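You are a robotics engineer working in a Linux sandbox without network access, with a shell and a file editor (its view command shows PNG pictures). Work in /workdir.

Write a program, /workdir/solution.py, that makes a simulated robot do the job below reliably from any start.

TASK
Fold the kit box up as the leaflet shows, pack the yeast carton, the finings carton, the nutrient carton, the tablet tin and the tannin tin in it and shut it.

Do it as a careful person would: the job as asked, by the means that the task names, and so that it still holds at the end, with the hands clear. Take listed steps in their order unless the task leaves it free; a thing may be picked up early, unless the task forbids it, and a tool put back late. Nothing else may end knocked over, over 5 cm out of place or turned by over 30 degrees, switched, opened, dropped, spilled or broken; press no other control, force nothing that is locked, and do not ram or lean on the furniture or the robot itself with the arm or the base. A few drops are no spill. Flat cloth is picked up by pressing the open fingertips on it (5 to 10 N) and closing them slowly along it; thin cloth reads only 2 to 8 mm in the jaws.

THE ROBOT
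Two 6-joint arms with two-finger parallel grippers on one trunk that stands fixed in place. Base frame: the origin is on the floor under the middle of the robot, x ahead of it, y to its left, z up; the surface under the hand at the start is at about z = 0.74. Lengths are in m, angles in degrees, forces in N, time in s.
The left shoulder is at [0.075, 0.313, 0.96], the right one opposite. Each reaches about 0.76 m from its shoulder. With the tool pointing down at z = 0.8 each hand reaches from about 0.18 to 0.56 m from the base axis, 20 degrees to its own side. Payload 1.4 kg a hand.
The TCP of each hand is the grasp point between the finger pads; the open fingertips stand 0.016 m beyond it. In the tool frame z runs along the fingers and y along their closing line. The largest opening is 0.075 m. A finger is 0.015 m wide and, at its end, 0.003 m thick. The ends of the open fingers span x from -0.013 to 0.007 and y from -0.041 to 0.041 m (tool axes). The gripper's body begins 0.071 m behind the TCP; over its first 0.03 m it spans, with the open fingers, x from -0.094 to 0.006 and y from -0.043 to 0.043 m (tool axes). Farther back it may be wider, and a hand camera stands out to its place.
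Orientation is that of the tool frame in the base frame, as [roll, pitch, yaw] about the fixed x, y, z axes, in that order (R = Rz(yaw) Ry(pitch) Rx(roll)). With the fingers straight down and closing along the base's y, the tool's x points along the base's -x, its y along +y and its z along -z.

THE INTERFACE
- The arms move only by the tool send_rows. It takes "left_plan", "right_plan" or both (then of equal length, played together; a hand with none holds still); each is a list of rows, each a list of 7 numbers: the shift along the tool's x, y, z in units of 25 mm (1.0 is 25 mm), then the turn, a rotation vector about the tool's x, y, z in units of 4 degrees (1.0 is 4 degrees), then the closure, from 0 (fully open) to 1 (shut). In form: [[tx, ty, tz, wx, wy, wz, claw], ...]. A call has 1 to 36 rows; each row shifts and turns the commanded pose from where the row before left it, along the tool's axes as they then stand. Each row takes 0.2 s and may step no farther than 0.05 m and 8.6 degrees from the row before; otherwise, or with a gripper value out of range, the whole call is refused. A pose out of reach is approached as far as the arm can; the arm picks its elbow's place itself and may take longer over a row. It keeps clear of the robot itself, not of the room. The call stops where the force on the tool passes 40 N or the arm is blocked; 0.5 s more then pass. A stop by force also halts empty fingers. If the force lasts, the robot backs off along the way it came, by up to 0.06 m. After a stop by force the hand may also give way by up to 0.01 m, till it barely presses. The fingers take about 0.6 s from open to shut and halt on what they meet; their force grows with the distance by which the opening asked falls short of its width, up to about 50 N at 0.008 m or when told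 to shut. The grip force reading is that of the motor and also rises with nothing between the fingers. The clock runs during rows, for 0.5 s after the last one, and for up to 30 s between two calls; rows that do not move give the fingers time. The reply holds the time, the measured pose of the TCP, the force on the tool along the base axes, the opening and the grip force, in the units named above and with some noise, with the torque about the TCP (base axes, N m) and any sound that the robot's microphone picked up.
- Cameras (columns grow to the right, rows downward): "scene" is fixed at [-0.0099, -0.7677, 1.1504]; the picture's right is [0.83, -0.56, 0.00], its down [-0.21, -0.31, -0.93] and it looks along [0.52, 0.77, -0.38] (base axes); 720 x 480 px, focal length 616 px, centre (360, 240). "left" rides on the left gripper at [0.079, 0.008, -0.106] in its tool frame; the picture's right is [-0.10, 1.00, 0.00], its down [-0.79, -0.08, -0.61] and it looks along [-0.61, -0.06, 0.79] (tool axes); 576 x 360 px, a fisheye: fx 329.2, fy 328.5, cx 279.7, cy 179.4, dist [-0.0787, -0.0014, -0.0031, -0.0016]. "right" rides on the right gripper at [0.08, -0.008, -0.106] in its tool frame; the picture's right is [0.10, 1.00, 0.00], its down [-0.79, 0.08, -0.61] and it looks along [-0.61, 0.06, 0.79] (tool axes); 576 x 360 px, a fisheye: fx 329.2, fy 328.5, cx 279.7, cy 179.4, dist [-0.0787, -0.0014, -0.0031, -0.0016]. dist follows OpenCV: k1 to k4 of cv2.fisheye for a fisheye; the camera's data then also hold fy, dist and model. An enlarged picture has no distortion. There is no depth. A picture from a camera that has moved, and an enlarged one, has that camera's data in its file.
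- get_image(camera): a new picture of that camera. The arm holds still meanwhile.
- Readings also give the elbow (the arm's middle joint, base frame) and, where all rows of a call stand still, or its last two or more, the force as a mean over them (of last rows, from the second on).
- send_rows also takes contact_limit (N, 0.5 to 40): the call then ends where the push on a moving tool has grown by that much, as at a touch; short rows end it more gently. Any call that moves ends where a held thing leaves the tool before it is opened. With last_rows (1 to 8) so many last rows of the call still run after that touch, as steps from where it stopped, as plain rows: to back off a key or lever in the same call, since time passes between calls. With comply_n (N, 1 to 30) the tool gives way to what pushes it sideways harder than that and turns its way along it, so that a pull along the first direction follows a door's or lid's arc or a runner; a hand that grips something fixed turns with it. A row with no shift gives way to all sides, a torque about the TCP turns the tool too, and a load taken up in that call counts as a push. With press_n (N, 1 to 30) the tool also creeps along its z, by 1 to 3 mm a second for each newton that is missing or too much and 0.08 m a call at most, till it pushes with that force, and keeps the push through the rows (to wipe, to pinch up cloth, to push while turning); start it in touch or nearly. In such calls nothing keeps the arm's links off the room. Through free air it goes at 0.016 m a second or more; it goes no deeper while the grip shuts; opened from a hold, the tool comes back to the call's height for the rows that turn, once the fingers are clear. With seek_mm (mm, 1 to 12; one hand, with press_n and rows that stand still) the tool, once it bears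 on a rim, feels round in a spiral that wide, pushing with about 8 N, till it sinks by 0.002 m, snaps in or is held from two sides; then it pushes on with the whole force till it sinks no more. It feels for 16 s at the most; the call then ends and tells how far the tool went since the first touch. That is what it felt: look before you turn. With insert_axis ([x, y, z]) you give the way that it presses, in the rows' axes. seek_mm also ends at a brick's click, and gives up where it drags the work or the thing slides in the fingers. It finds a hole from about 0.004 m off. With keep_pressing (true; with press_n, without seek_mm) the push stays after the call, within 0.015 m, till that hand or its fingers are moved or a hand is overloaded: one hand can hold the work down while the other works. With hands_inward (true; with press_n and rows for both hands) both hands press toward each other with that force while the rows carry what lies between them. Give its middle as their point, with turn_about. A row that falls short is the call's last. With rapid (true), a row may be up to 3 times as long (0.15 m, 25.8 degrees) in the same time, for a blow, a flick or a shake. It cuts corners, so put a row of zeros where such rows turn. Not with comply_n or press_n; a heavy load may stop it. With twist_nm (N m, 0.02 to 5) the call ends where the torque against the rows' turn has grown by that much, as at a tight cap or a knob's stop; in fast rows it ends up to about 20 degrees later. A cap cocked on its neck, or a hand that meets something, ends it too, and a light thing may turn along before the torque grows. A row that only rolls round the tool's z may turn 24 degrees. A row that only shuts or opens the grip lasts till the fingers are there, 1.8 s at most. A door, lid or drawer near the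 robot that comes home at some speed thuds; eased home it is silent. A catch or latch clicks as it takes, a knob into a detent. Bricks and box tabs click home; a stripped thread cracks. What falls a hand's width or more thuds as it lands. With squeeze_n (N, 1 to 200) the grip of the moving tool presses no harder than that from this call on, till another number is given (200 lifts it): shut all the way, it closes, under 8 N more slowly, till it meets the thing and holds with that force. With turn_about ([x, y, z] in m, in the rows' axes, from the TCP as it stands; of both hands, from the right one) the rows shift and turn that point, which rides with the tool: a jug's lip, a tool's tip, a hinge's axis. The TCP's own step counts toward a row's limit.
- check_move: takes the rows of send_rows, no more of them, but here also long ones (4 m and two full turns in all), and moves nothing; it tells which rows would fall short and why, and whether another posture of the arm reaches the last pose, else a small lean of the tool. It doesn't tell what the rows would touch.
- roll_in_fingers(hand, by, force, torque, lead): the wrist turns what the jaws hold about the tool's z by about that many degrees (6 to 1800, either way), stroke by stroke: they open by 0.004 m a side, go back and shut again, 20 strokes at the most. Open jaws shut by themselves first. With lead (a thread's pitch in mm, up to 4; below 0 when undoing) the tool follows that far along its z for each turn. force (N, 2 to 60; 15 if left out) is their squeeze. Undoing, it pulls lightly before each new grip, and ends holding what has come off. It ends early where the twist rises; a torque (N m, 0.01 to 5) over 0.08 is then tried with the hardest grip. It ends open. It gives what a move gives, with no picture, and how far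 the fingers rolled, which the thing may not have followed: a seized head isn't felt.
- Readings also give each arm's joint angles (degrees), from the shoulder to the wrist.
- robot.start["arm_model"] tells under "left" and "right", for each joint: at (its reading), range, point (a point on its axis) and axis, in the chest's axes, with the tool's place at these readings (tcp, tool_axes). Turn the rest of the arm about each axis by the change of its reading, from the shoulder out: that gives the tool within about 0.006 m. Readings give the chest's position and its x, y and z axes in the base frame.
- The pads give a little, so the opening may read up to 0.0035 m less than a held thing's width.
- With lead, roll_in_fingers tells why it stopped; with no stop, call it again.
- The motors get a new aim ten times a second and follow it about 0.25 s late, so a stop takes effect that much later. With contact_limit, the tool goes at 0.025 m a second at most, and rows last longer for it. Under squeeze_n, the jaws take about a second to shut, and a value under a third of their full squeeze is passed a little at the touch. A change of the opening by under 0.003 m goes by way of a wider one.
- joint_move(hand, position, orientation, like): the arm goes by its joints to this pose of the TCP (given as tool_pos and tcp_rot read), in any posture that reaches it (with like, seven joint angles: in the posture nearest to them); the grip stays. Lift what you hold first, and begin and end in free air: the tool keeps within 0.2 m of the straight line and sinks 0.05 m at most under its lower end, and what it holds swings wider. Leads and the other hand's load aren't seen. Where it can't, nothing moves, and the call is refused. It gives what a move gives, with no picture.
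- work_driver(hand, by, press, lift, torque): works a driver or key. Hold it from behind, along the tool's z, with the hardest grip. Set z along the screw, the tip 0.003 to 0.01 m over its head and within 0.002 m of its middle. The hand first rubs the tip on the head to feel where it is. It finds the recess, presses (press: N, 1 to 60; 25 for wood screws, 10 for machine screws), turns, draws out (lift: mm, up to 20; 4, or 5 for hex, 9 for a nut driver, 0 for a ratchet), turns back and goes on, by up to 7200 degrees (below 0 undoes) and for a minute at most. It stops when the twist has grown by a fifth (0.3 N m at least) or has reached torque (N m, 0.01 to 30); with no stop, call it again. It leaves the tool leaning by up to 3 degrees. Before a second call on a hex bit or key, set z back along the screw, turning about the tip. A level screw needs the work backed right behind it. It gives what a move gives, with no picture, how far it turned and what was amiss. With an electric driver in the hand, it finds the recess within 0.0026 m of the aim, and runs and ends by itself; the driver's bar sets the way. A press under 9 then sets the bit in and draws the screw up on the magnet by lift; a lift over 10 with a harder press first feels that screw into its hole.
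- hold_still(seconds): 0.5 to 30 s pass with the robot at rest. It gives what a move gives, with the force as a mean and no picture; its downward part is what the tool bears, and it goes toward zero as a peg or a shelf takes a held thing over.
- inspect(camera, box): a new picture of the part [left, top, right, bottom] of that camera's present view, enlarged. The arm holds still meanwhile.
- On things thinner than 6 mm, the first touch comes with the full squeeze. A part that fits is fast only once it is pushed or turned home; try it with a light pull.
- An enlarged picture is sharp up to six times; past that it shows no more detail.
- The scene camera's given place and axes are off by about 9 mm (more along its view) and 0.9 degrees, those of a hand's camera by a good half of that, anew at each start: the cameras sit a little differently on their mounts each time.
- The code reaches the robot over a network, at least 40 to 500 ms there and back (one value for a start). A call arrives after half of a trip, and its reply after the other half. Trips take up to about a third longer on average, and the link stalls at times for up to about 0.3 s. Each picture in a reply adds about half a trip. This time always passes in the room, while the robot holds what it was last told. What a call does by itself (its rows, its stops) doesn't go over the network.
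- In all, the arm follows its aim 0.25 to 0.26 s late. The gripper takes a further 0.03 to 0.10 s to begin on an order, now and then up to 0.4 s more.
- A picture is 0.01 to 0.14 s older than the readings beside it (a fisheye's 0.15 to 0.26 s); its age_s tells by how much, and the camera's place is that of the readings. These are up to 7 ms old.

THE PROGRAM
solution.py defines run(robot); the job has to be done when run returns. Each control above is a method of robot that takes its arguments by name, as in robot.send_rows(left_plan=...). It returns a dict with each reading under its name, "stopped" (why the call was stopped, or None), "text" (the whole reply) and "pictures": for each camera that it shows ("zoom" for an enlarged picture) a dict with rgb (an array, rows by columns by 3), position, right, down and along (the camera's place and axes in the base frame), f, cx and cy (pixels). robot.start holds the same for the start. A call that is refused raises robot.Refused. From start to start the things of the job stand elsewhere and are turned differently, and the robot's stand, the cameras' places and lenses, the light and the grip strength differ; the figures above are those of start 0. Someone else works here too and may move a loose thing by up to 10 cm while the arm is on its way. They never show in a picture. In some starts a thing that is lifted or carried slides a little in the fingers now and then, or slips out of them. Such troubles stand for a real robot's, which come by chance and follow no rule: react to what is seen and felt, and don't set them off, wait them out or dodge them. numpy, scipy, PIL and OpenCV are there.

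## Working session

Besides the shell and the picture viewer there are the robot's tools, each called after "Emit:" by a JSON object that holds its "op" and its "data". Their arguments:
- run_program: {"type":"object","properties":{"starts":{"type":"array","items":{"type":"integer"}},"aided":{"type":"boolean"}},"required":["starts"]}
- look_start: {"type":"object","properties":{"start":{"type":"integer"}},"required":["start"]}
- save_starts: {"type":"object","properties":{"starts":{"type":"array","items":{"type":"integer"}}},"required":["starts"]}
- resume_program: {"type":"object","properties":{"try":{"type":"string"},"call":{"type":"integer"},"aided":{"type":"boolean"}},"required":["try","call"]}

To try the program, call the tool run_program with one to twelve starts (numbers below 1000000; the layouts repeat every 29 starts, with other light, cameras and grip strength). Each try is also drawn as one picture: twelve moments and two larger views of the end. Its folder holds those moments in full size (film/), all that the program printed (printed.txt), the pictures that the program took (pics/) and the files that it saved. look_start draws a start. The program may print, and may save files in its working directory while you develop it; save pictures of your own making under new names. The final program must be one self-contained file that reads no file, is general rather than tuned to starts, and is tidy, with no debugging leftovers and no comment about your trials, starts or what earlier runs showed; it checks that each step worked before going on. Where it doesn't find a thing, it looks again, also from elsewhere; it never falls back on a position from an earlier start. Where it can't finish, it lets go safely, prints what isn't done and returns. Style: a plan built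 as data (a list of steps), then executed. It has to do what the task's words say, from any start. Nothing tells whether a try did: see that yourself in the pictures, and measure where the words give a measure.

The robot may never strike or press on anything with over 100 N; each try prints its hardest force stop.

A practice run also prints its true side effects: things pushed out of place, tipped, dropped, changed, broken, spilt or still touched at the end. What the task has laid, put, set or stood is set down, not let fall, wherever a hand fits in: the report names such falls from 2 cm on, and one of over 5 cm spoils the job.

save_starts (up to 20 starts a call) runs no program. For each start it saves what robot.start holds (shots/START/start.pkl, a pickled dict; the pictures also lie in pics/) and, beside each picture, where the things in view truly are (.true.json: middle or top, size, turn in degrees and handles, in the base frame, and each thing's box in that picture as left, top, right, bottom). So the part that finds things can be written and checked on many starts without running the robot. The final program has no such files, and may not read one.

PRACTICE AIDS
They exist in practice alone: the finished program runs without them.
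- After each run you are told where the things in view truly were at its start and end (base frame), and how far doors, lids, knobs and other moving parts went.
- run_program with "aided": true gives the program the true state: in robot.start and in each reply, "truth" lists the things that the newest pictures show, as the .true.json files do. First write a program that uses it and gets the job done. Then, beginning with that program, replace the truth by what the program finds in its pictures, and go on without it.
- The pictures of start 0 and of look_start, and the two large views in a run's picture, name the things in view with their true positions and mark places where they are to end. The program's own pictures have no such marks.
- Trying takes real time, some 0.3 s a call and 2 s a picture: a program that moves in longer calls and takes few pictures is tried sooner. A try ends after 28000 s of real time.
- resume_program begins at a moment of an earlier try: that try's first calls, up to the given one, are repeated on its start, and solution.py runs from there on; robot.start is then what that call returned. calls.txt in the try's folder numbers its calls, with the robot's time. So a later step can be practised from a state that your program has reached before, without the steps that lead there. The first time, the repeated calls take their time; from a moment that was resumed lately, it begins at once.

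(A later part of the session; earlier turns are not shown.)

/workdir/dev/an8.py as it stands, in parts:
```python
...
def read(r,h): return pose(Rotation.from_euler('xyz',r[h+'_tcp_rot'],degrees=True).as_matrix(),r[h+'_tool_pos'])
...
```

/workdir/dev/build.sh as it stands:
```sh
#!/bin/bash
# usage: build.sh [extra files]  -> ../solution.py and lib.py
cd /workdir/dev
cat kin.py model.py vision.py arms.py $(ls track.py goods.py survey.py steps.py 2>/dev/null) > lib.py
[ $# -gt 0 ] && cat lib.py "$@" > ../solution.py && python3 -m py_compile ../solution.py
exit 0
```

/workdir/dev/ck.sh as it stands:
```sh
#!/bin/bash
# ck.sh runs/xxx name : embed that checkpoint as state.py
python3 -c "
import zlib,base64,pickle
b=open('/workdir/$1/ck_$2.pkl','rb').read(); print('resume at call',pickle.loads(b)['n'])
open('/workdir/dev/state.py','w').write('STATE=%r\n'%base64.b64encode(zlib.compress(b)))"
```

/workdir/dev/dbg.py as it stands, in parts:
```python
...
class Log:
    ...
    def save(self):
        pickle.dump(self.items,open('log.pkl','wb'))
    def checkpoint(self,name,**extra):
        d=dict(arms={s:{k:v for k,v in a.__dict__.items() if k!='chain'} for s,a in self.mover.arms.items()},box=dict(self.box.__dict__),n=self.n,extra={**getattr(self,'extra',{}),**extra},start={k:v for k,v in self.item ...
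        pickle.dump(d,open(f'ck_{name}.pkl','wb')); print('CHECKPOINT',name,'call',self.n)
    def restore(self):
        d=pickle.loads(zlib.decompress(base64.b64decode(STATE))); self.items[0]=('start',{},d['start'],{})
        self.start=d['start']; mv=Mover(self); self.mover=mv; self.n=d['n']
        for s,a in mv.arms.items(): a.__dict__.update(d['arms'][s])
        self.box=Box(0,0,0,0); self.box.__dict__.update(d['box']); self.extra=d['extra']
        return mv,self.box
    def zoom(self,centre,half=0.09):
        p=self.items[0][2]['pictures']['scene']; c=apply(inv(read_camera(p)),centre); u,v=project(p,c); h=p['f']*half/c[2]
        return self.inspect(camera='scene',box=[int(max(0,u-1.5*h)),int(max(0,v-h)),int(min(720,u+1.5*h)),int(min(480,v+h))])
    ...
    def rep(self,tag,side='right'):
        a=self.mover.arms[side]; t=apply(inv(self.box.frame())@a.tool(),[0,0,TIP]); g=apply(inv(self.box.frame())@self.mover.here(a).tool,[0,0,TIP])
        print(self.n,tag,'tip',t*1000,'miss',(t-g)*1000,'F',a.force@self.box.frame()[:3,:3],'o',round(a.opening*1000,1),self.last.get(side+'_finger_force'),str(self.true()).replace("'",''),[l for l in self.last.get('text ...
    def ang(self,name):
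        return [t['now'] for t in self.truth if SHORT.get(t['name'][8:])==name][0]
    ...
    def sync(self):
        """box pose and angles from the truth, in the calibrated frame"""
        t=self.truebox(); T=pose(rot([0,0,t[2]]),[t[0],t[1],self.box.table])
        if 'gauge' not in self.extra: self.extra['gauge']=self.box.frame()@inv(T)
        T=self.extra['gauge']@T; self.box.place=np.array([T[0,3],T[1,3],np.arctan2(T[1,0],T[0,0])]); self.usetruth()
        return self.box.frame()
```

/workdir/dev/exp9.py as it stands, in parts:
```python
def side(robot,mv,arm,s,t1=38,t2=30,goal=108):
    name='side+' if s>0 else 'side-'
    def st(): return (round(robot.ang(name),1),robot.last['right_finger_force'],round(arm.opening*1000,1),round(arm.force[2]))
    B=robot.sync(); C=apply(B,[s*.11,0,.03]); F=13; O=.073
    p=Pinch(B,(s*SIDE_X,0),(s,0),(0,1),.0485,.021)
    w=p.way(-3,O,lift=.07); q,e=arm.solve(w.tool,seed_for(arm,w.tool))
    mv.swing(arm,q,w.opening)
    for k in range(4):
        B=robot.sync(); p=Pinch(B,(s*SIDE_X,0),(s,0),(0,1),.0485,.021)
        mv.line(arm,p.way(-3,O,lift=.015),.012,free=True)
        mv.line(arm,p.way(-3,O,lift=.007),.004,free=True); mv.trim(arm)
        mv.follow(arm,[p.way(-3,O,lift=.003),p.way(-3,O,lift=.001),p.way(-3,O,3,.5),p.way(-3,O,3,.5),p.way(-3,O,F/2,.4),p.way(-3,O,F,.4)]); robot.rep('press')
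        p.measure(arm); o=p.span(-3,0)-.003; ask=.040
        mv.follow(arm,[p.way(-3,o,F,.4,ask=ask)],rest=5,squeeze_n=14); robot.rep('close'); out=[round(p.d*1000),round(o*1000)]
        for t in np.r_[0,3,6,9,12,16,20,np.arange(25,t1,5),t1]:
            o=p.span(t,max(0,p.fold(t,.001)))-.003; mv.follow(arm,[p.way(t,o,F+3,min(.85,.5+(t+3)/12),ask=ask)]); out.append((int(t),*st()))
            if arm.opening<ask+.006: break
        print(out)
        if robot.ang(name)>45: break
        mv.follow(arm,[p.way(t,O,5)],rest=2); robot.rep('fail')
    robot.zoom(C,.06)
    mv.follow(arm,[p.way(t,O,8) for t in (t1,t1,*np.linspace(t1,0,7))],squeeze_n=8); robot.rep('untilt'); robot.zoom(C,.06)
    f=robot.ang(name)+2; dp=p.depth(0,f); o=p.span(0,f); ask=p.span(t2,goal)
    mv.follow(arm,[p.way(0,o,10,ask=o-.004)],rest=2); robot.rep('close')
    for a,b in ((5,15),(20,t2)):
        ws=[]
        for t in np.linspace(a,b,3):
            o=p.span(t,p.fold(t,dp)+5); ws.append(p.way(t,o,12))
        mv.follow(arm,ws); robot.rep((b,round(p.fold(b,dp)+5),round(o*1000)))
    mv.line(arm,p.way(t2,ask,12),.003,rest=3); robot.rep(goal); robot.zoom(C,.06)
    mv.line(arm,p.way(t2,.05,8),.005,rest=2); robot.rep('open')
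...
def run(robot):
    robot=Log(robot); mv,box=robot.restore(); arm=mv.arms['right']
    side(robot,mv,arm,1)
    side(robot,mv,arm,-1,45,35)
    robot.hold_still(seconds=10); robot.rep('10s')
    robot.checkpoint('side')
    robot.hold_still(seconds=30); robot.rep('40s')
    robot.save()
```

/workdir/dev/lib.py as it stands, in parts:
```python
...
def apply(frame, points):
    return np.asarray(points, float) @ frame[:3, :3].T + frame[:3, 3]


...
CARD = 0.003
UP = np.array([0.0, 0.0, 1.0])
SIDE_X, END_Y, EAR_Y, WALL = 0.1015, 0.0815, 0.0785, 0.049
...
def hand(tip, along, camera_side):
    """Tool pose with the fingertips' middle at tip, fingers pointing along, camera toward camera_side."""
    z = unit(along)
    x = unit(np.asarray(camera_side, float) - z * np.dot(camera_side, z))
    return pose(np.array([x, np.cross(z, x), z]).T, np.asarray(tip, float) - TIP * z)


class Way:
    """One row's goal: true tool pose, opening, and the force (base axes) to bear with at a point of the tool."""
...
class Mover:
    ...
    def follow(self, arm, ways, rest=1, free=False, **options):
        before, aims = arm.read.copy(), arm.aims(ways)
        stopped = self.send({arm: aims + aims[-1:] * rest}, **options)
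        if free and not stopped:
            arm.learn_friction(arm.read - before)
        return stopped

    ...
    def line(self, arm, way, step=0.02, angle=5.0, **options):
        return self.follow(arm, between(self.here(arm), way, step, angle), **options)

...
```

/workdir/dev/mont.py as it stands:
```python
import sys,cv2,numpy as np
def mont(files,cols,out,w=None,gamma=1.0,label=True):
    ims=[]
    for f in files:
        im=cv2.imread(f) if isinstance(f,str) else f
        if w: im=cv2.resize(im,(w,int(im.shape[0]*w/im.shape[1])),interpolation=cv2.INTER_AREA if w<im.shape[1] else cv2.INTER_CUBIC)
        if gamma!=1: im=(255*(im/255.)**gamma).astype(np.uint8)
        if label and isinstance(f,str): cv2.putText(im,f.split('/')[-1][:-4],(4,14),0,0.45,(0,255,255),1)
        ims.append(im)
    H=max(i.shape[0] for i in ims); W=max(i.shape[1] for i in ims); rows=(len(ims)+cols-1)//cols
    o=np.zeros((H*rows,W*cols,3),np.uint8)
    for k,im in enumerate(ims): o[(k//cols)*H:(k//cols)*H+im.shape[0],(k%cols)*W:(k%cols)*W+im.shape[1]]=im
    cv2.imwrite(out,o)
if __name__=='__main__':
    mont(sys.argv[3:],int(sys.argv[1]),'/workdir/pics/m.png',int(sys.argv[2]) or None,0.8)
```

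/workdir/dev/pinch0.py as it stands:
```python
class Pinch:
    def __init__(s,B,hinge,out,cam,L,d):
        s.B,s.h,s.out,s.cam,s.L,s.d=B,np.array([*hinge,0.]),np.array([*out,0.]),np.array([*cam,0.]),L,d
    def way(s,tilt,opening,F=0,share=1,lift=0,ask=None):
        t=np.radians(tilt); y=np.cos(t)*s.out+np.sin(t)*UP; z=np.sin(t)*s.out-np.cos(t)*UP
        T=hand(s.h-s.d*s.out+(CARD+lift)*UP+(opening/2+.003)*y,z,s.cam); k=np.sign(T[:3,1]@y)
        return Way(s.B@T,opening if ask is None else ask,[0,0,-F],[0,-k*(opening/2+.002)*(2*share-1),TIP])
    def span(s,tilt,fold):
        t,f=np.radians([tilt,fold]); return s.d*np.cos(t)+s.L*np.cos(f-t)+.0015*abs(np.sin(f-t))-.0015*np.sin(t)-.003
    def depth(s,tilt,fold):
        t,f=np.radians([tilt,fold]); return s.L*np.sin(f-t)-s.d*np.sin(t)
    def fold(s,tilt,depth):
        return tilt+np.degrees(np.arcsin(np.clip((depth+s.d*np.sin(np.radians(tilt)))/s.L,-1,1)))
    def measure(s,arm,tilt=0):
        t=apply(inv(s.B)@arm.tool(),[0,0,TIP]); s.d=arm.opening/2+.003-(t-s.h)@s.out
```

Emit:
{"op": "resume_program", "data": {"try": "007_start5", "call": 33, "aided": true}}

```text
start 5: the program ran to its end; ended at 305 s after 123 calls; force stops 0; side effects: none; picture: runs/014_start5/film.png
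truly, at the start (base frame, m): kit box middle [0.402, -0.283, 0.741], turned 177.0 degrees; yeast carton middle [0.449, 0.094, 0.754], turned -105.0 degrees; kit box inside top [0.402, -0.285, 0.743], turned 177.0 degrees; finings carton middle [0.369, 0.073, 0.755], turned -105.0 degrees; nutrient carton middle [0.311, 0.132, 0.755], turned -105.0 degrees; tablet tin middle [0.425, 0.004, 0.755], turned -105.0 degrees; tannin tin middle [0.286, 0.042, 0.755], turned -105.0 degrees; kit box right front ear middle [0.283, -0.168, 0.741], turned to -0.0 degrees (shut 90.0, open 0.0); kit box front wall middle [0.408, -0.177, 0.741], turned to -0.0 degrees (shut 90.0, open 0.0); kit box wall top middle [0.41, -0.149, 0.741], turned to -0.0 degrees (shut 90.0, open 0.0); kit box right side middle [0.276, -0.275, 0.741], turned to 0.0 degrees (shut 90.0, open 0.0); kit box inner wall middle [0.412, -0.122, 0.741], turned to -0.0 degrees (shut 90.0, open 0.0); kit box right back ear middle [0.27, -0.381, 0.741], turned to 0.0 degrees (shut 90.0, open 0.0); kit box back wall middle [0.396, -0.389, 0.741], turned to -0.0 degrees (shut 90.0, open 0.0); kit box left front ear middle [0.534, -0.183, 0.741], turned to -0.0 degrees (shut 90.0, open 0.0); kit box left side middle [0.528, -0.29, 0.741], turned to 0.0 degrees (shut 90.0, open 0.0)
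truly, at the end (base frame, m): kit box middle [0.368, -0.284, 0.741], turned 179.0 degrees; yeast carton middle [0.449, 0.094, 0.754], turned -105.0 degrees; kit box inside top [0.368, -0.286, 0.743], turned 179.0 degrees; finings carton middle [0.369, 0.073, 0.755], turned -105.0 degrees; nutrient carton middle [0.311, 0.132, 0.755], turned -105.0 degrees; tablet tin middle [0.425, 0.004, 0.755], turned -105.0 degrees; tannin tin middle [0.286, 0.042, 0.755], turned -105.0 degrees; kit box left side middle [0.494, -0.287, 0.746], turned to 9.7 degrees (shut 90.0, open 0.0); kit box left back ear middle [0.492, -0.392, 0.746], turned to 0.1 degrees (shut 90.0, open 0.0); kit box left front ear middle [0.496, -0.179, 0.746], turned to 0.2 degrees (shut 90.0, open 0.0); kit box back wall middle [0.366, -0.391, 0.742], turned to 0.0 degrees (shut 90.0, open 0.0); kit box front wall middle [0.37, -0.178, 0.742], turned to 0.0 degrees (shut 90.0, open 0.0); kit box wall top middle [0.371, -0.15, 0.742], turned to -0.1 degrees (shut 90.0, open 0.0); kit box inner wall middle [0.371, -0.123, 0.742], turned to -0.0 degrees (shut 90.0, open 0.0); kit box left lid wing middle [0.48, -0.497, 0.742], turned to 0.0 degrees (shut 90.0, open 0.0); kit box leaflet middle [0.748, -0.281, 0.873], turned -75.0 degrees
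truly, parts that move: kit box right front ear turns from 90 (shut) to 0 (open) degrees: -0 at the start, -0 to -0 on the way, -0 at the end; kit box front wall turns from 90 (shut) to 0 (open) degrees: -0 at the start, -0 to 0.4 on the way, 0 at the end; kit box wall top turns from 90 (shut) to 0 (open) degrees: -0 at the start, -0.1 to -0 on the way, -0.1 at the end; kit box right side turns from 90 (shut) to 0 (open) degrees: 0 at the start, 0 to 28.9 on the way, 10.1 at the end; kit box inner wall turns from 90 (shut) to 0 (open) degrees: -0 at the start, -0 to -0 on the way, -0 at the end; kit box right back ear turns from 90 (shut) to 0 (open) degrees: 0 at the start, 0 to 0 on the way, 0 at the end; kit box back wall turns from 90 (shut) to 0 (open) degrees: -0 at the start, -0 to 0.1 on the way, 0 at the end; kit box left front ear turns from 90 (shut) to 0 (open) degrees: -0 at the start, -0 to 0.2 on the way, 0.2 at the end
, 27.1, 11.4, 45.7, 15)]
122 fail tip [-128.4    0.    11.2] miss [-9.4  0.1  0. ] F [0.6 0.1 3.6] o 72.6 0.1 {box: (391, -283, 741, 177.0, 0), side-: 9.5, front: 0.3} 
127 press tip [-118.4   -0.4   -0.5] miss [ 1.7 -0.3 -1.5] F [ 1.7  0.1 16.3] o 72.7 0.2 {box: (389, -283, 741, 177.0, 0), side-: 9.5, front: 0.3} 
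128 close tip [-119.    -0.7    0.1] miss [-4.4 -0.7 -1.1] F [-4.1 -0.3 12.6] o 55.0 7.2 {box: (388, -283, 741, 177.0, 0), side-: 11.7, front: 0.3} 
[22, 65, (0, 15.1, 13.8, 46.3, 16), (3, 18.0, 13.3, 45.9, 15)]
131 fail tip [-131.1   -0.9    5.7] miss [-12.6  -0.9   0.7] F [1.3 0.4 4.4] o 72.8 0.0 {box: (384, -283, 741, 177.0, 0), side-: 10.6, front: 0.3} 
136 press tip [-119.9   -1.7   -0.5] miss [ 0.3 -1.7 -1.5] F [ 2.6 -1.9 15.9] o 72.8 0.0 {box: (384, -283, 741, 178.0, 0), side-: 10.6, front: 0.3} 
137 close tip [-119.9   -1.5    0.4] miss [-4.6 -1.5 -0.8] F [-3.5 -1.1 11.8] o 55.7 6.1 {box: (383, -283, 741, 178.0, 0), side-: 12.5, front: 0.4} 
[21, 64, (0, 16.2, 15.2, 46.5, 15), (3, 19.4, 13.6, 46.2, 15), (6, 22.1, 13.5, 46.1, 14), (9, 25.5, 11.8, 45.9, 14)]
142 fail tip [-131.3   -0.8    9.2] miss [-11.8  -0.8   0.1] F [0.7 0.4 4.3] o 72.8 0.0 {box: (379, -283, 741, 178.0, 0), side-: 9.7, front: 0.4} 
144 untilt tip [-121.6   -1.2    1.7] miss [-1.5 -1.2 -1.3] F [2.7 1.  8.6] o 72.9 0.0 {box: (367, -285, 741, 179.0, 0), side-: 9.7} 
146 close tip [-118.8   -0.8    1.8] miss [-2.3 -0.8 -1.2] F [-2.5 -0.6  9.7] o 64.8 0.0 {box: (369, -285, 741, 179.0, 0), side-: 9.7} 
147 (15, 38, 62) tip [-114.    -0.5    9.7] miss [-0.6 -0.5 -2.1] F [-1.7  0.4 11.6] o 61.3 0.0 {box: (369, -285, 741, 179.0, 0), side-: 9.7} 
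148 (35, 67, 55) tip [-103.4   -0.6   17.6] miss [ 2.3 -0.5 -3. ] F [-1.8 -0.4  9.4] o 54.1 0.2 {box: (367, -284, 741, 179.0, 0), side-: 9.7} 
149 108 tip [-92.3  -0.4  10.3] miss [ 2.6 -0.4 -2.8] F [ 0.9  0.1 15.2] o 29.0 0.0 {box: (366, -284, 741, 179.0, 0), side-: 9.7, side+: 10.1} 
151 open tip [-102.6   -1.3   17. ] miss [ 0.9 -1.3 -2.1] F [ 0.5 -0.8  7. ] o 49.5 0.1 {box: (367, -284, 741, 179.0, 0), side-: 9.7} 
153 up tip [-107.8    0.1   82.5] miss [ 2.9  0.1 -5.8] F [ 0.7 -0.4 -0.3] o 55.2 0.1 {box: (368, -284, 741, 179.0, 0), side-: 9.7} 
155 10s tip [-107.8    0.1   82.5] miss [ 2.9  0.1 -5.8] F [ 0.7 -0.4 -0.3] o 55.2 0.1 {box: (368, -284, 741, 179.0, 0), side-: 9.7} 
CHECKPOINT side call 155
156 40s tip [-107.8    0.1   82.5] miss [ 2.9  0.1 -5.8] F [ 0.7 -0.4 -0.3] o 55.2 0.1 {box: (368, -284, 741, 179.0, 0), side-: 9.7}
```

```bash
cd /workdir; d=$(ls -d runs/* | tail -1); head -22 $d/printed.txt | cut -c1-420; python3 dev/mont.py 4 420 $d/pics/*zoom.png
```

```text
39 press tip [119.2  -1.9   3. ] miss [-0.5 -1.8  2.1] F [-0.6 -0.6 19.3] o 72.9 0.0 {box: (402, -283, 741, 177.0, 0)} 
40 close tip [119.4  -1.7   2.1] miss [ 4.7 -1.6  1. ] F [ 4.  -0.1 16.4] o 64.0 15.2 {box: (402, -283, 741, 177.0, 0)} 
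[22, 64, (0, 4.1, 14.1, 64.1, 17), (3, 7.7, 13.3, 63.8, 17), (6, 11.8, 11.7, 63.3, 17), (9, 15.6, 10.0, 63.3, 17), (12, 2.1, 0.1, 47.8, 14), (16, 2.1, 0.3, 42.5, 17)]
47 fail tip [124.2  -2.4  14.8] miss [ 6.7 -2.4  0.9] F [-1.2  0.2  6.4] o 72.5 0.0 {box: (398, -281, 741, 177.0, 0), side+: 2.1} 
51 press tip [120.9  -0.5   2.9] miss [ 1.1 -0.4  2. ] F [-1.  -0.8 18.6] o 72.4 0.1 {box: (398, -281, 741, 177.0, 0), side+: 2.1} 
52 close tip [120.8  -1.4   2.3] miss [ 5.3 -1.3  1.1] F [ 4.3 -2.2 16. ] o 60.0 13.5 {box: (398, -281, 741, 177.0, 0), side+: 2.3} 
[20, 62, (0, 6.0, 12.5, 60.0, 19), (3, 9.7, 11.1, 59.6, 18), (6, 13.4, 10.4, 59.1, 17), (9, 17.2, 9.1, 59.0, 16), (12, 20.9, 9.9, 57.9, 16), (16, 6.6, 0.0, 41.8, 14)]
59 fail tip [129.4  -1.6  15.1] miss [10.  -1.5  1.2] F [-1.  -0.2  6.1] o 72.5 0.0 {box: (399, -281, 741, 177.0, 0), side+: 6.6} 
62 press tip [120.6  -0.5   3.1] miss [ 0.9 -0.4  2.2] F [-1.7  0.3 22.8] o 72.4 0.0 {box: (399, -281, 741, 177.0, 0), side+: 6.6} 
63 close tip [121.1  -1.2   2.1] miss [ 5.6 -1.1  0.9] F [ 4.6 -1.7 17. ] o 60.1 13.9 {box: (398, -281, 741, 177.0, 0), side+: 6.7} 
[20, 63, (0, 10.8, 12.8, 60.0, 21), (3, 14.7, 11.8, 59.6, 18), (6, 18.2, 10.5, 59.4, 18), (9, 22.3, 9.0, 58.8, 18), (12, 26.3, 9.8, 57.7, 16), (16, 25.0, 2.9, 48.5, 14), (20, 26.8, 13.7, 45.4, 15)]
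71 fail tip [131.7  -1.5  17.7] miss [13.4 -1.4  1.2] F [-0.7 -0.1  6. ] o 72.3 0.1 {box: (404, -281, 741, 176.0, 0), side+: 9.7, front: 0.3} 
75 press tip [120.9  -2.    2.6] miss [ 1.1 -1.9  1.7] F [-1.6 -1.4 20.2] o 72.0 0.1 {box: (404, -281, 741, 176.0, 0), side+: 9.7, front: 0.3} 
76 close tip [120.8  -2.2   2. ] miss [ 5.1 -2.1  0.8] F [ 4.1 -1.5 17.8] o 60.5 14.4 {box: (403, -281, 741, 176.0, 0), side+: 10.0} 
[20, 62, (0, 13.6, 13.3, 60.4, 20), (3, 17.6, 11.5, 59.7, 19), (6, 21.3, 9.7, 59.6, 18), (9, 25.6, 9.9, 57.8, 17), (12, 26.8, 6.9, 52.1, 15), (16, 28.9, 13.9, 45.5, 15)]
83 fail tip [133.1  -2.6  15.6] miss [13.5 -2.5  1.8] F [-0.6 -0.1  6.2] o 72.3 0.1 {box: (407, -281, 741, 176.0, 0), side+: 10.1, front: 0.3} 
85 untilt tip [129.6  -2.6   4.4] miss [ 8.5 -2.5  1.4] F [ 0.4 -1.9 10.8] o 72.4 0.2 {box: (413, -282, 741, 175.0, 0), side+: 10.1} 
87 close tip [125.3  -4.    4.2] miss [ 8.6 -3.9  1.2] F [ 3.5 -2.6 15.1] o 59.5 0.0 {box: (411, -282, 741, 175.0, 0), side+: 10.1} 
88 (15, 38, 61) tip [123.6  -4.7  12.8] miss [ 9.8 -4.6  1.3] F [ 2.4 -0.8 13.8] o 60.7 0.1 {box: (411, -282, 741, 175.0, 0), side+: 10.1} 
89 (30, 59, 56) tip [117.6  -5.1  18.5] miss [ 8.9 -5.   0.1] F [ 2.3 -0.5  9.8] o 55.5 0.1 {box: (411, -282, 741, 175.0, 0), side+: 10.1} 
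90 108 tip [103.3  -5.4  10. ] miss [ 8.3 -5.3 -0.6] F [ 2.9 -1.8 10.1] o 24.3 0.1 {box: (412, -282, 741, 175.0, 0), side+: 10.1} 
92 open tip [113.8  -4.8  16.9] miss [ 7.9 -4.8  0. ] F [-1.2 -0.4  7.2] o 49.9 0.1 {box: (412, -282, 741, 175.0, 0), side+: 10.1} 
```

```bash
cd /workdir; sed -n 23,28p runs/014_start5/printed.txt | cut -c1-420; cd dev; python3 - <<'E'
s=open('exp9.py').read()
s=s.replace("F=13; O=.073","F=14; O=.066").replace(".0485,.021)",".0485,.010)")
s=s.replace("o=p.span(-3,0)-.003; ask=.040","o=p.span(-3,0)-.002; ask=.030").replace("squeeze_n=14","squeeze_n=9")
s=s.replace("o=p.span(t,max(0,p.fold(t,.001)))-.003; mv.follow(arm,[p.way(t,o,F+3,min(.85,.5+(t+3)/12),ask=ask)])","o=arm.opening; mv.follow(arm,[p.way(t,o,F+6,min(.9,.5+(t+3)/12),ask=ask)])")
s=s.replace("np.r_[0,3,6,9,12,16,20,np.arange(25,t1,5),t1]","np.r_[0,4,8,12,16,20,np.arange(26,t1,6),t1]")
s=s.replace("if arm.opening<ask+.006: break","if arm.opening<ask+.003 or robot.last['right_finger_force']<1.5: break")
s=s.replace("[p.way(t,O,8) for t","[p.way(t,.06,8) for t").replace("    f=robot.ang(name)+2;","    p.B=robot.sync(); p.measure(arm); print('d',p.d); f=robot.ang(name)+2;")
s=s.replace("    robot.hold_still(seconds=30); robot.rep('40s')\n","")
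open('exp9.py','w').write(s)
E
./build.sh dbg.py state.py pinch0.py exp9.py
```

```text
94 up tip [110.7  -1.1  87.2] miss [-1.1 -1.  -1.1] F [ 0.1 -0.3 -1.4] o 54.8 0.1 {box: (412, -282, 741, 175.0, 0), side+: 10.1} 
100 press tip [-117.9   -0.1   -0.7] miss [ 2.2 -0.  -1.7] F [ 3.1 -0.1 15.9] o 72.1 0.1 {box: (412, -282, 741, 175.0, 0)} 
101 close tip [-121.    -0.7   -0.2] miss [-6.5 -0.7 -1.3] F [-4.4 -1.2 12.3] o 53.8 8.0 {box: (410, -282, 741, 175.0, 0), side-: 2.4, front: 0.4} 
[23, 65, (0, 5.3, 13.5, 46.5, 15), (3, 8.1, 12.1, 46.5, 14), (6, 11.0, 12.0, 46.5, 15), (9, 13.7, 11.4, 46.4, 14), (12, 17.1, 11.2, 46.4, 14), (16, 21.0, 10.5, 46.1, 12), (20, 25.3, 9.5, 46.0, 11), (25, 28.9, 13.7, 45.2, 12)]
110 fail tip [-120.5   -0.4   19.2] miss [-5.8 -0.3 -0.5] F [ 0.2 -0.2  3.7] o 72.9 0.1 {box: (398, -282, 741, 176.0, 0), side-: 8.9, front: 0.4} 
115 press tip [-119.8    0.1   -1. ] miss [ 0.4  0.1 -1.9] F [ 3.2 -0.2 15.6] o 72.8 0.1 {box: (397, -282, 742, 176.0, 0), side-: 8.9, front: 0.4} 
```

Emit:
{"op": "resume_program", "data": {"try": "007_start5", "call": 33, "aided": true}}

```text
start 5: the program ran to its end; ended at 259 s after 108 calls; force stops 0; side effects: none; picture: runs/015_start5/film.png
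truly, at the start (base frame, m): kit box middle [0.402, -0.283, 0.741], turned 177.0 degrees; yeast carton middle [0.449, 0.094, 0.754], turned -105.0 degrees; kit box inside top [0.402, -0.285, 0.743], turned 177.0 degrees; finings carton middle [0.369, 0.073, 0.755], turned -105.0 degrees; nutrient carton middle [0.311, 0.132, 0.755], turned -105.0 degrees; tablet tin middle [0.425, 0.004, 0.755], turned -105.0 degrees; tannin tin middle [0.286, 0.042, 0.755], turned -105.0 degrees; kit box right front ear middle [0.283, -0.168, 0.741], turned to -0.0 degrees (shut 90.0, open 0.0); kit box front wall middle [0.408, -0.177, 0.741], turned to -0.0 degrees (shut 90.0, open 0.0); kit box wall top middle [0.41, -0.149, 0.741], turned to -0.0 degrees (shut 90.0, open 0.0); kit box right side middle [0.276, -0.275, 0.741], turned to 0.0 degrees (shut 90.0, open 0.0); kit box inner wall middle [0.412, -0.122, 0.741], turned to -0.0 degrees (shut 90.0, open 0.0); kit box right back ear middle [0.27, -0.381, 0.741], turned to 0.0 degrees (shut 90.0, open 0.0); kit box back wall middle [0.396, -0.389, 0.741], turned to -0.0 degrees (shut 90.0, open 0.0); kit box left front ear middle [0.534, -0.183, 0.741], turned to -0.0 degrees (shut 90.0, open 0.0); kit box left side middle [0.528, -0.29, 0.741], turned to 0.0 degrees (shut 90.0, open 0.0)
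truly, at the end (base frame, m): kit box middle [0.388, -0.277, 0.742], turned 179.0 degrees; yeast carton middle [0.449, 0.094, 0.754], turned -105.0 degrees; kit box inside top [0.388, -0.279, 0.743], turned 179.0 degrees; finings carton middle [0.369, 0.073, 0.755], turned -105.0 degrees; nutrient carton middle [0.311, 0.132, 0.755], turned -105.0 degrees; tablet tin middle [0.425, 0.004, 0.755], turned -105.0 degrees; tannin tin middle [0.286, 0.042, 0.755], turned -105.0 degrees; kit box left side middle [0.514, -0.28, 0.742], turned to 0.1 degrees (shut 90.0, open 0.0); kit box left back ear middle [0.511, -0.386, 0.742], turned to 0.1 degrees (shut 90.0, open 0.0); kit box left front ear middle [0.517, -0.172, 0.742], turned to 0.0 degrees (shut 90.0, open 0.0); kit box back wall middle [0.385, -0.383, 0.742], turned to -0.0 degrees (shut 90.0, open 0.0); kit box front wall middle [0.391, -0.171, 0.742], turned to 0.0 degrees (shut 90.0, open 0.0); kit box wall top middle [0.391, -0.143, 0.742], turned to -0.0 degrees (shut 90.0, open 0.0); kit box leaflet middle [0.748, -0.281, 0.873], turned -75.0 degrees; kit box left lid wing middle [0.499, -0.49, 0.742], turned to 0.0 degrees (shut 90.0, open 0.0); kit box inner wall middle [0.392, -0.115, 0.742], turned to 0.0 degrees (shut 90.0, open 0.0)
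truly, parts that move: kit box right front ear turns from 90 (shut) to 0 (open) degrees: -0 at the start, -0 to -0 on the way, -0 at the end; kit box front wall turns from 90 (shut) to 0 (open) degrees: -0 at the start, -0 to 0.3 on the way, 0 at the end; kit box wall top turns from 90 (shut) to 0 (open) degrees: -0 at the start, -0 to -0 on the way, -0 at the end; kit box right side turns from 90 (shut) to 0 (open) degrees: 0 at the start, 0 to 44 on the way, 17.5 at the end; kit box inner wall turns from 90 (shut) to 0 (open) degrees: -0 at the start, -0 to -0 on the way, 0 at the end; kit box right back ear turns from 90 (shut) to 0 (open) degrees: 0 at the start, 0 to 0.1 on the way, 0.1 at the end; kit box back wall turns from 90 (shut) to 0 (open) degrees: -0 at the start, -0 to 0.1 on the way, -0 at the end; kit box left front ear turns from 90 (shut) to 0 (open) degrees: -0 at the start, -0 to -0 on the way, 0 at the end
o 65.9 0.0 {box: (394, -278, 741, 178.0, 0)} 
104 press tip [-127.1   -1.6   -1. ] miss [ 0.6 -1.6 -2.1] F [-0.6 -1.1 16.7] o 65.9 0.1 {box: (394, -278, 741, 178.0, 0)} 
105 close tip [-123.8   -1.2   -0.5] miss [-2.6 -1.1 -2. ] F [-3.9 -1.1 13.1] o 53.6 8.0 {box: (395, -278, 741, 178.0, 0), side-: 0.6} 
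[10, 54, (0, 4.1, 7.2, 53.7, 18), (4, 8.3, 6.6, 53.6, 18), (8, 0.1, 0.1, 36.4, 18)]
109 fail tip [-133.1    0.1    7.4] miss [-6.2  0.1 -0.6] F [ 1.7 -0.1  5.7] o 65.9 0.1 {box: (395, -278, 741, 178.0, 0)} 
114 press tip [-125.9   -0.8   -0.8] miss [ 1.8 -0.8 -2. ] F [ 3.1 -0.1 16.1] o 65.9 0.0 {box: (395, -278, 741, 178.0, 0)} 
115 close tip [-123.7   -0.9   -0.3] miss [-3.1 -0.9 -1.7] F [-3.5 -0.1 11.5] o 56.3 8.5 {box: (397, -278, 741, 177.0, 0), side-: 0.3} 
[12, 55, (0, 3.3, 7.6, 56.3, 17), (4, 8.1, 6.9, 56.0, 18), (8, 0.1, 0.0, 40.5, 20)]
119 fail tip [-130.1    0.9    7.2] miss [-4.5  0.9 -0.8] F [1.9 0.1 4.7] o 65.7 0.1 {box: (398, -277, 741, 177.0, 0)} 
124 press tip [-124.7    1.    -0.9] miss [ 3.   1.1 -2.1] F [ 1.1 -1.  17.7] o 65.6 0.2 {box: (398, -277, 741, 177.0, 0)} 
125 close tip [-123.3    1.3   -0.3] miss [-3.2  1.3 -1.7] F [-2.8 -0.1 11.5] o 55.3 5.8 {box: (399, -277, 741, 177.0, 0), side-: 1.1} 
[13, 56, (0, 4.1, 5.6, 55.8, 18), (4, 0.4, 0.0, 31.1, 18)]
128 fail tip [-130.     1.5    4.6] miss [-5.1  1.5 -0.9] F [1.7 0.3 5.9] o 66.0 0.1 {box: (398, -277, 741, 177.0, 0), side-: 0.4} 
130 untilt tip [-124.1    0.5    1.3] miss [-2.   0.6 -1.7] F [ 1.3 -0.6  8.4] o 60.1 0.0 {box: (395, -277, 741, 178.0, 0), side-: 0.4} 
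d 0.007520707277156986
132 close tip [-123.6    3.3    1.3] miss [ 0.1  3.3 -1.8] F [-2.6 -0.1  9.3] o 51.0 0.1 {box: (396, -277, 741, 178.0, 0)} 
133 (15, 25, 52) tip [-121.1    2.6    8.2] miss [ 1.   2.7 -2.4] F [-2.5  0.5 11.1] o 51.7 0.0 {box: (396, -277, 741, 178.0, 0)} 
134 (35, 48, 50) tip [-114.9    2.8   16.2] miss [ 2.1  2.9 -2.9] F [-2.7  0.5  5. ] o 49.2 0.0 {box: (396, -277, 741, 178.0, 0)} 
135 108 tip [-101.5    2.8    7.8] miss [ 2.3  2.8 -2.1] F [-2.7  0.9  8. ] o 21.0 0.0 {box: (394, -277, 741, 178.0, 0), side+: 17.5} 
137 open tip [-115.6    0.2   16.8] miss [ 1.4  0.2 -2.4] F [-1.   0.2  3.4] o 49.2 0.0 {box: (393, -277, 741, 178.0, 0)} 
139 up tip [-123.1    0.1   86. ] miss [ 1.1  0.1 -2.4] F [ 0.5  0.  -1. ] o 54.7 0.2 {box: (388, -277, 742, 179.0, 0)} 
141 10s tip [-123.1    0.1   86. ] miss [ 1.1  0.1 -2.4] F [ 0.5  0.  -1. ] o 54.7 0.2 {box: (388, -277, 742, 179.0, 0)} 
CHECKPOINT side call 141
```

```bash
cd /workdir; d=$(ls -d runs/* | tail -1); head -16 $d/printed.txt | cut -c1-420; python3 dev/mont.py 4 420 $d/pics/*zoom.png
```

```text
38 press tip [128.   -0.2   2.5] miss [ 0.7 -0.1  1.4] F [-0.1 -0.7 22.5] o 65.9 0.1 {box: (402, -283, 741, 177.0, 0)} 
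39 close tip [126.2  -0.1   2.3] miss [4.9 0.  0.9] F [ 4.3 -1.7 16.2] o 52.3 6.0 {box: (401, -283, 741, 177.0, 0), side+: 0.3} 
[9, 53, (0, 3.3, 6.2, 52.5, 21), (4, 7.9, 5.1, 51.2, 21), (8, 0.1, 0.0, 30.7, 17)]
43 fail tip [134.1  -0.2   8.8] miss [ 6.7 -0.1  0.8] F [-1.2  0.8  7.1] o 65.5 0.1 {box: (399, -282, 741, 177.0, 0)} 
47 press tip [127.4  -1.3   2.6] miss [ 0.1 -1.3  1.5] F [-1.5 -1.  20.4] o 65.6 0.1 {box: (399, -282, 741, 177.0, 0)} 
48 close tip [126.1  -1.4   2.5] miss [ 5.  -1.3  1. ] F [ 4.1 -1.6 18.7] o 52.8 10.4 {box: (398, -281, 741, 177.0, 0)} 
[10, 53, (0, 3.3, 10.3, 52.7, 24), (4, 8.1, 9.5, 52.6, 22), (8, 12.1, 8.4, 52.3, 21), (12, 0.1, 0.1, 31.4, 16)]
53 fail tip [132.   -1.7  11.3] miss [ 5.4 -1.6  0.9] F [-1.   0.4  6. ] o 66.3 0.1 {box: (396, -280, 741, 177.0, 0)} 
56 press tip [128.   -0.6   2.9] miss [ 0.7 -0.5  1.8] F [-1.2 -1.2 20.1] o 66.2 0.1 {box: (396, -280, 741, 177.0, 0)} 
57 close tip [126.5  -1.5   2.3] miss [ 5.2 -1.4  0.8] F [ 4.3 -2.4 17.3] o 50.4 8.4 {box: (395, -280, 741, 177.0, 0), side+: 0.3} 
[10, 53, (0, 3.6, 7.3, 50.5, 23), (4, 8.1, 7.1, 50.2, 22), (8, 11.9, 6.0, 50.4, 22), (12, 0.1, 0.0, 45.1, 18)]
62 fail tip [132.6  -1.2  11.3] miss [ 5.7 -1.1  0.9] F [-0.8  0.5  5.8] o 65.4 0.1 {box: (395, -280, 741, 177.0, 0), side+: 0.3} 
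65 press tip [127.6  -0.8   2.7] miss [ 0.4 -0.7  1.6] F [-2.1  0.6 20.1] o 65.6 0.0 {box: (395, -280, 741, 177.0, 0), side+: 0.3} 
66 close tip [126.   -1.6   2.2] miss [ 4.8 -1.5  0.8] F [ 4.3 -2.6 17.4] o 52.3 7.2 {box: (394, -280, 741, 178.0, 0), side+: 0.3} 
[10, 53, (0, 3.9, 6.8, 52.3, 23), (4, 8.1, 5.6, 52.6, 22), (8, 12.9, 10.5, 50.4, 22), (12, 17.3, 10.1, 50.2, 22), (16, 21.2, 9.4, 50.2, 21), (20, 25.7, 7.5, 49.8, 22), (26, 32.2, 4.8, 49.5, 18), (32, 38.4, 6.7, 48.8, 20), (38, 44.0, 5.7, 47.2, 18)]
76 fail tip [126.5  -1.1  25.7] miss [ 6.5 -1.   0.7] F [-1.6  0.7  5. ] o 65.8 0.0 {box: (394, -280, 741, 177.0, 0), side+: 18.8} 
```

```bash
cd /workdir/dev
python3 - <<'E'
s=open('exp9.py').read()
s=s.replace("F=14; O=.066","F=14; O=.064").replace(".0485,.010)",".0485,.007)").replace("squeeze_n=9","squeeze_n=14")
s=s.replace("if robot.ang(name)>45: break","if robot.ang(name)>38: break")
a=s.index("    p.B=robot.sync(); p.measure"); b=s.index("def run")
s=s[:a]+'''    for goal in (85,110,130):
        p.B=robot.sync(); p.measure(arm); f=robot.ang(name)+2; dp=p.depth(0,f); o=p.span(0,f); print('d',p.d,'rest',f-2)
        p.d=.010
        out=[]
        for t in np.linspace(0,t2,4):
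            o=p.span(t,min(goal,p.fold(t,dp)+6)); mv.line(arm,p.way(t,max(.003,o),14),.01); out.append((int(t),*st()))
        ask=max(.003,p.span(t2,goal)); mv.line(arm,p.way(t2,ask,14),.004,rest=3); out.append(st()); print(out); robot.zoom(C,.06)
        mv.follow(arm,[p.way(t,.06,6) for t in (t2,t2,t2,*np.linspace(t2,0,7))],squeeze_n=14); robot.rep('untilt')
    mv.line(arm,p.way(0,.055,0,lift=.08)); robot.rep('up');  robot.zoom(C,.06)
'''+s[b:]
s=s.replace("side(robot,mv,arm,1)","side(robot,mv,arm,1,38,36)").replace("side(robot,mv,arm,-1,45,35)","side(robot,mv,arm,-1,50,45)")
s=s.replace("    robot.save()","    robot.hold_still(seconds=30); robot.rep('40s'); robot.save()")
open('exp9.py','w').write(s)
E
./build.sh dbg.py state.py pinch0.py exp9.py
```

```text
(no output)
```

Emit:
{"op": "resume_program", "data": {"try": "007_start5", "call": 33, "aided": true}}

```text
start 5: the program ran to its end; ended at 338 s after 138 calls; force stops 0; side effects: none; picture: runs/016_start5/film.png
truly, at the start (base frame, m): kit box middle [0.402, -0.283, 0.741], turned 177.0 degrees; yeast carton middle [0.449, 0.094, 0.754], turned -105.0 degrees; kit box inside top [0.402, -0.285, 0.743], turned 177.0 degrees; finings carton middle [0.369, 0.073, 0.755], turned -105.0 degrees; nutrient carton middle [0.311, 0.132, 0.755], turned -105.0 degrees; tablet tin middle [0.425, 0.004, 0.755], turned -105.0 degrees; tannin tin middle [0.286, 0.042, 0.755], turned -105.0 degrees; kit box right front ear middle [0.283, -0.168, 0.741], turned to -0.0 degrees (shut 90.0, open 0.0); kit box front wall middle [0.408, -0.177, 0.741], turned to -0.0 degrees (shut 90.0, open 0.0); kit box wall top middle [0.41, -0.149, 0.741], turned to -0.0 degrees (shut 90.0,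 open 0.0); kit box right side middle [0.276, -0.275, 0.741], turned to 0.0 degrees (shut 90.0, open 0.0); kit box inner wall middle [0.412, -0.122, 0.741], turned to -0.0 degrees (shut 90.0, open 0.0); kit box right back ear middle [0.27, -0.381, 0.741], turned to 0.0 degrees (shut 90.0, open 0.0); kit box back wall middle [0.396, -0.389, 0.741], turned to -0.0 degrees (shut 90.0, open 0.0); kit box left front ear middle [0.534, -0.183, 0.741], turned to -0.0 degrees (shut 90.0, open 0.0); kit box left side middle [0.528, -0.29, 0.741], turned to 0.0 degrees (shut 90.0, open 0.0)
truly, at the end (base frame, m): kit box middle [0.368, -0.278, 0.742], turned 178.0 degrees; yeast carton middle [0.449, 0.094, 0.754], turned -105.0 degrees; kit box inside top [0.368, -0.28, 0.743], turned 178.0 degrees; finings carton middle [0.369, 0.073, 0.755], turned -105.0 degrees; nutrient carton middle [0.311, 0.132, 0.755], turned -105.0 degrees; tablet tin middle [0.425, 0.004, 0.755], turned -105.0 degrees; tannin tin middle [0.286, 0.042, 0.755], turned -105.0 degrees; kit box left side middle [0.488, -0.281, 0.758], turned to 41.5 degrees (shut 90.0, open 0.0); kit box left back ear middle [0.485, -0.387, 0.758], turned to 0.3 degrees (shut 90.0, open 0.0); kit box left front ear middle [0.491, -0.174, 0.758], turned to 0.2 degrees (shut 90.0, open 0.0); kit box back wall middle [0.365, -0.384, 0.742], turned to -0.0 degrees (shut 90.0, open 0.0); kit box front wall middle [0.371, -0.172, 0.742], turned to 0.1 degrees (shut 90.0, open 0.0); kit box wall top middle [0.372, -0.144, 0.742], turned to -0.0 degrees (shut 90.0, open 0.0); kit box inner wall middle [0.372, -0.117, 0.742], turned to -0.0 degrees (shut 90.0, open 0.0); kit box left lid wing middle [0.478, -0.492, 0.742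], turned to 0.1 degrees (shut 90.0, open 0.0); kit box leaflet middle [0.748, -0.281, 0.873], turned -75.0 degrees
truly, parts that move: kit box right front ear turns from 90 (shut) to 0 (open) degrees: -0 at the start, -0 to -0 on the way, -0 at the end; kit box front wall turns from 90 (shut) to 0 (open) degrees: -0 at the start, -0 to 0.4 on the way, 0.1 at the end; kit box wall top turns from 90 (shut) to 0 (open) degrees: -0 at the start, -0 to -0 on the way, -0 at the end; kit box right side turns from 90 (shut) to 0 (open) degrees: 0 at the start, 0 to 53.9 on the way, 19.1 at the end; kit box inner wall turns from 90 (shut) to 0 (open) degrees: -0 at the start, -0 to -0 on the way, -0 at the end; kit box right back ear turns from 90 (shut) to 0 (open) degrees: 0 at the start, 0 to 0.1 on the way, 0.1 at the end; kit box back wall turns from 90 (shut) to 0 (open) degrees: -0 at the start, -0 to 0.1 on the way, -0 at the end; kit box left front ear turns from 90 (shut) to 0 (open) degrees: -0 at the start, -0 to 0.2 on the way, 0.2 at the end
   -1.4   -1. ] miss [ 3.3 -1.4 -2.3] F [ 2.1 -1.2 16.5] o 63.7 0.0 {box: (389, -279, 742, 178.0, 0), side-: 15.2, back ear-: 0.3} 
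132 close tip [-124.2   -1.     0. ] miss [-2.9 -1.  -1.4] F [-3.8 -0.5 12.7] o 46.0 12.7 {box: (389, -279, 741, 178.0, 0), side-: 16.9, back ear-: 0.3, front: 0.3} 
  STOP call 141 stopped in row 2 (right hand): the arm was blocked; the commanded pose is now the measured one | clock: 244.1
  STOP call 143 stopped in row 2 (right hand): the arm was blocked (hand on something outside); the commanded pose is now the measured one | clock: 247.6
[10, 54, (0, 20.2, 11.2, 45.5, 18), (4, 24.5, 10.8, 45.3, 18), (8, 28.6, 10.2, 45.1, 18), (12, 32.3, 9.3, 45.0, 16), (16, 36.6, 9.2, 44.8, 15), (20, 40.7, 13.0, 44.3, 14), (26, 45.4, 9.4, 43.6, 16), (32, 50.9, 10.1, 43.6, 15), (38, 57.2, 8.5, 43.7, 3), (44, 63.4, 14.3, 43.1, 24), (50, 70.4, 10.3, 42.3, 7)]
145 untilt tip [-127.9   -1.8    1.2] miss [-3.2 -1.8 -1.7] F [ 1.9 -1.9 11.1] o 60.2 0.1 {box: (386, -278, 741, 178.0, 0), side-: 32.9, back ear-: 0.3, front: 0.4} 
d 0.002733816229580306 rest 32.9
[(0, 32.9, 0.0, 44.7, 15), (15, 42.3, 4.0, 42.2, 13), (30, 58.9, 7.0, 38.7, 12), (45, 68.7, 10.5, 42.6, 19), (68.8, 10.5, 42.6, 19)]
153 untilt tip [-125.1   -0.5    1.3] miss [-0.4 -0.4 -1.7] F [ 1.5 -0.3  8.3] o 60.5 0.0 {box: (379, -278, 741, 178.0, 0), side-: 32.2, back ear-: 0.3} 
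d 0.0027034299199814316 rest 32.2
[(0, 32.2, 0.1, 44.9, 16), (15, 37.4, 5.3, 44.4, 7), (30, 51.7, 7.6, 39.8, 14), (45, 63.1, 9.1, 42.0, 21), (63.9, 9.0, 42.0, 22)]
160 untilt tip [-125.8   -1.3    1.3] miss [-1.1 -1.3 -1.7] F [ 1.7 -1.   7.8] o 59.7 0.0 {box: (373, -278, 741, 178.0, 0), side-: 35.1, back ear-: 0.3, front: 0.3} 
d 0.0025676212585449693 rest 35.1
[(0, 35.1, 0.0, 44.2, 13), (15, 45.1, 4.4, 41.4, 13), (30, 56.5, 13.5, 39.3, 12), (45, 73.3, 8.8, 37.9, 23), (75.5, 16.5, 38.0, 23)]
167 untilt tip [-126.2   -1.6    1.5] miss [-1.6 -1.5 -1.5] F [ 1.7 -0.3  8.8] o 59.8 0.0 {box: (368, -278, 741, 178.0, 0), side-: 41.5, back ear-: 0.3} 
168 up tip [-121.6    0.4   75.7] miss [ 0.6  0.5 -7.2] F [-0.9 -1.  -0.7] o 59.9 0.5 {box: (368, -278, 742, 178.0, 0), side-: 41.5, back ear-: 0.3} 
170 10s tip [-121.6    0.4   75.7] miss [ 0.6  0.5 -7.2] F [-0.9 -1.  -0.7] o 59.9 0.5 {box: (368, -278, 742, 178.0, 0), side-: 41.5, back ear-: 0.3} 
CHECKPOINT side call 170
171 40s tip [-121.6    0.4   75.7] miss [ 0.6  0.5 -7.2] F [-0.9 -1.  -0.7] o 59.9 0.5 {box: (368, -278, 742, 178.0, 0), side-: 41.5, back ear-: 0.3}
```

```bash
cd /workdir; d=$(ls -d runs/* | tail -1); head -16 $d/printed.txt | cut -c1-420; python3 dev/mont.py 5 340 $d/pics/*zoom.png
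```

```text
39 press tip [129.1  -0.6   2.7] miss [-0.2 -0.5  1.6] F [-0.9 -0.9 20.3] o 63.9 0.0 {box: (402, -283, 741, 177.0, 0)} 
40 close tip [127.3  -0.5   2.4] miss [ 4.9 -0.4  0.9] F [ 3.6 -0.9 16.4] o 48.8 14.2 {box: (401, -283, 741, 177.0, 0)} 
[7, 51, (0, 3.1, 13.4, 48.7, 22), (4, 7.2, 12.6, 48.2, 22), (8, 11.4, 11.3, 48.5, 21), (12, 0.1, 0.1, 32.0, 18)]
45 fail tip [133.9  -0.5  10.8] miss [ 5.7 -0.5  0.6] F [-1.3  0.9  6. ] o 63.7 0.1 {box: (400, -282, 741, 177.0, 0)} 
50 press tip [130.   -1.7   2.8] miss [ 0.7 -1.6  1.6] F [-0.5 -2.8 20.1] o 63.6 0.1 {box: (400, -282, 741, 177.0, 0)} 
51 close tip [126.   -1.7   2.2] miss [ 3.1 -1.6  0.6] F [ 3.9 -1.4 18. ] o 50.7 10.1 {box: (400, -282, 741, 177.0, 0)} 
[6, 50, (0, 3.0, 9.8, 50.6, 23), (4, 7.2, 8.9, 50.7, 23), (8, 11.7, 15.0, 50.3, 22), (12, 15.5, 14.4, 49.8, 21), (16, 20.1, 13.2, 49.7, 21), (20, 24.1, 12.1, 49.8, 21), (26, 30.5, 8.9, 49.0, 21), (32, 12.1, 0.0, 30.5, 18)]
60 fail tip [128.5  -1.9  21.9] miss [ 3.8 -1.8  0.5] F [-1.7  0.4  5.1] o 64.1 0.1 {box: (400, -281, 741, 177.0, 0), side+: 12.1} 
63 press tip [131.   -1.3   2.6] miss [ 1.7 -1.2  1.4] F [-1.6 -1.1 21.6] o 63.9 0.1 {box: (400, -281, 741, 177.0, 0), side+: 12.1} 
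64 close tip [127.4  -1.8   2.5] miss [ 4.2 -1.7  0.9] F [ 4.8 -2.6 18.6] o 47.3 14.3 {box: (399, -281, 741, 177.0, 0), side+: 12.1} 
[5, 49, (0, 15.4, 13.9, 47.0, 24), (4, 19.6, 13.1, 46.9, 23), (8, 23.6, 12.5, 46.4, 23), (12, 28.0, 11.2, 46.6, 22), (16, 31.8, 10.2, 46.2, 22), (20, 35.8, 9.5, 45.9, 21), (26, 41.8, 12.2, 45.1, 20), (32, 47.8, 10.4, 45.1, 22), (38, 53.9, 9.4, 44.7, 20)]
75 untilt tip [134.2  -0.8   4. ] miss [ 5.5 -0.7  1. ] F [ 0.8 -1.2  8.8] o 59.5 0.0 {box: (399, -281, 741, 177.0, 0), side+: 22.8} 
d 0.0009989010286149125 rest 22.8
[(0, 22.0, 0.0, 50.3, 19), (12, 21.9, 0.2, 47.8, 16), (24, 25.0, 0.0, 45.6, 14), (36, 25.0, 0.1, 42.0, 12), (25.0, 0.1, 36.2, 12)]
83 untilt tip [135.1  -0.9   5. ] miss [10.9 -0.8  2. ] F [ 1.5 -2.2  9. ] o 59.9 0.2 {box: (396, -280, 741, 177.0, 0), side+: 22.2} 
d 0.0023640350842921085 rest 22.2
```

```bash
cd /workdir/dev; ./ck.sh runs/016_start5 side; cat >> pinch0.py <<'E'
def grip(B,hinge,out,cam,angle,r,opening,F=0,up=0):
    """hand along a panel folded by angle, tips r from the crease"""
    t=np.radians(angle); d=np.cos(t)*np.array([*out,0])+np.sin(t)*UP
    return Way(B@hand(np.array([*hinge,CARD/2+up])+r*d,-d,[*cam,0]),opening,[0,0,-F])
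E
cat > exp10.py <<'E'
def run(robot):
    robot=Log(robot); mv,box=robot.restore(); arm=mv.arms['right']; s=-1; name='side-'
    def st(): return (round(robot.ang(name),1),robot.last['right_finger_force'],round(arm.opening*1000,1),round(arm.force[2]))
    B=robot.sync(); C=apply(B,[s*.11,0,.03])
    p=Pinch(B,(s*SIDE_X,0),(s,0),(0,1),.0485,.004)
    mv.line(arm,p.way(0,.05,lift=.06),.012,free=True); mv.line(arm,p.way(0,.05,lift=.006),.012,free=True)
    mv.follow(arm,[p.way(0,.05,lift=.003),p.way(0,.05,3),p.way(0,.05,8)]); robot.rep('down')
    out=[]
    for o in (.036,.030,.022,.012,.003):
        mv.follow(arm,[p.way(0,o,8,ask=o-.003)],rest=3,squeeze_n=25); out.append(st())
    print(out); robot.rep('closed'); robot.zoom(C,.06)
    for goal in (90,110,130,150):
        B=robot.sync(); G=lambda a,r,o,F=0:grip(B,(s*SIDE_X,0),(s,0),(0,1),a,r,o,F)
        if goal>90:
            a0=max(80,robot.ang(name))
            mv.line(arm,G(a0,.02,.04),.01); mv.line(arm,G(a0,.02,0),.01,rest=4,squeeze_n=30)
            mv.follow(arm,[G(a,.02,0,2) for a in np.linspace(a0,goal,10)])
        robot.rep(goal); robot.zoom(C,.06)
        mv.line(arm,G(goal,.02,.06),rest=2); mv.line(arm,G(min(goal,90),.02,.06),rest=2); robot.rep('rest')
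    mv.line(arm,G(90,.09,.06)); robot.hold_still(seconds=20); robot.rep('20s')
    robot.checkpoint('side2')
    robot.save()
E
./build.sh dbg.py state.py pinch0.py exp10.py
```

```text
resume at call 170
```

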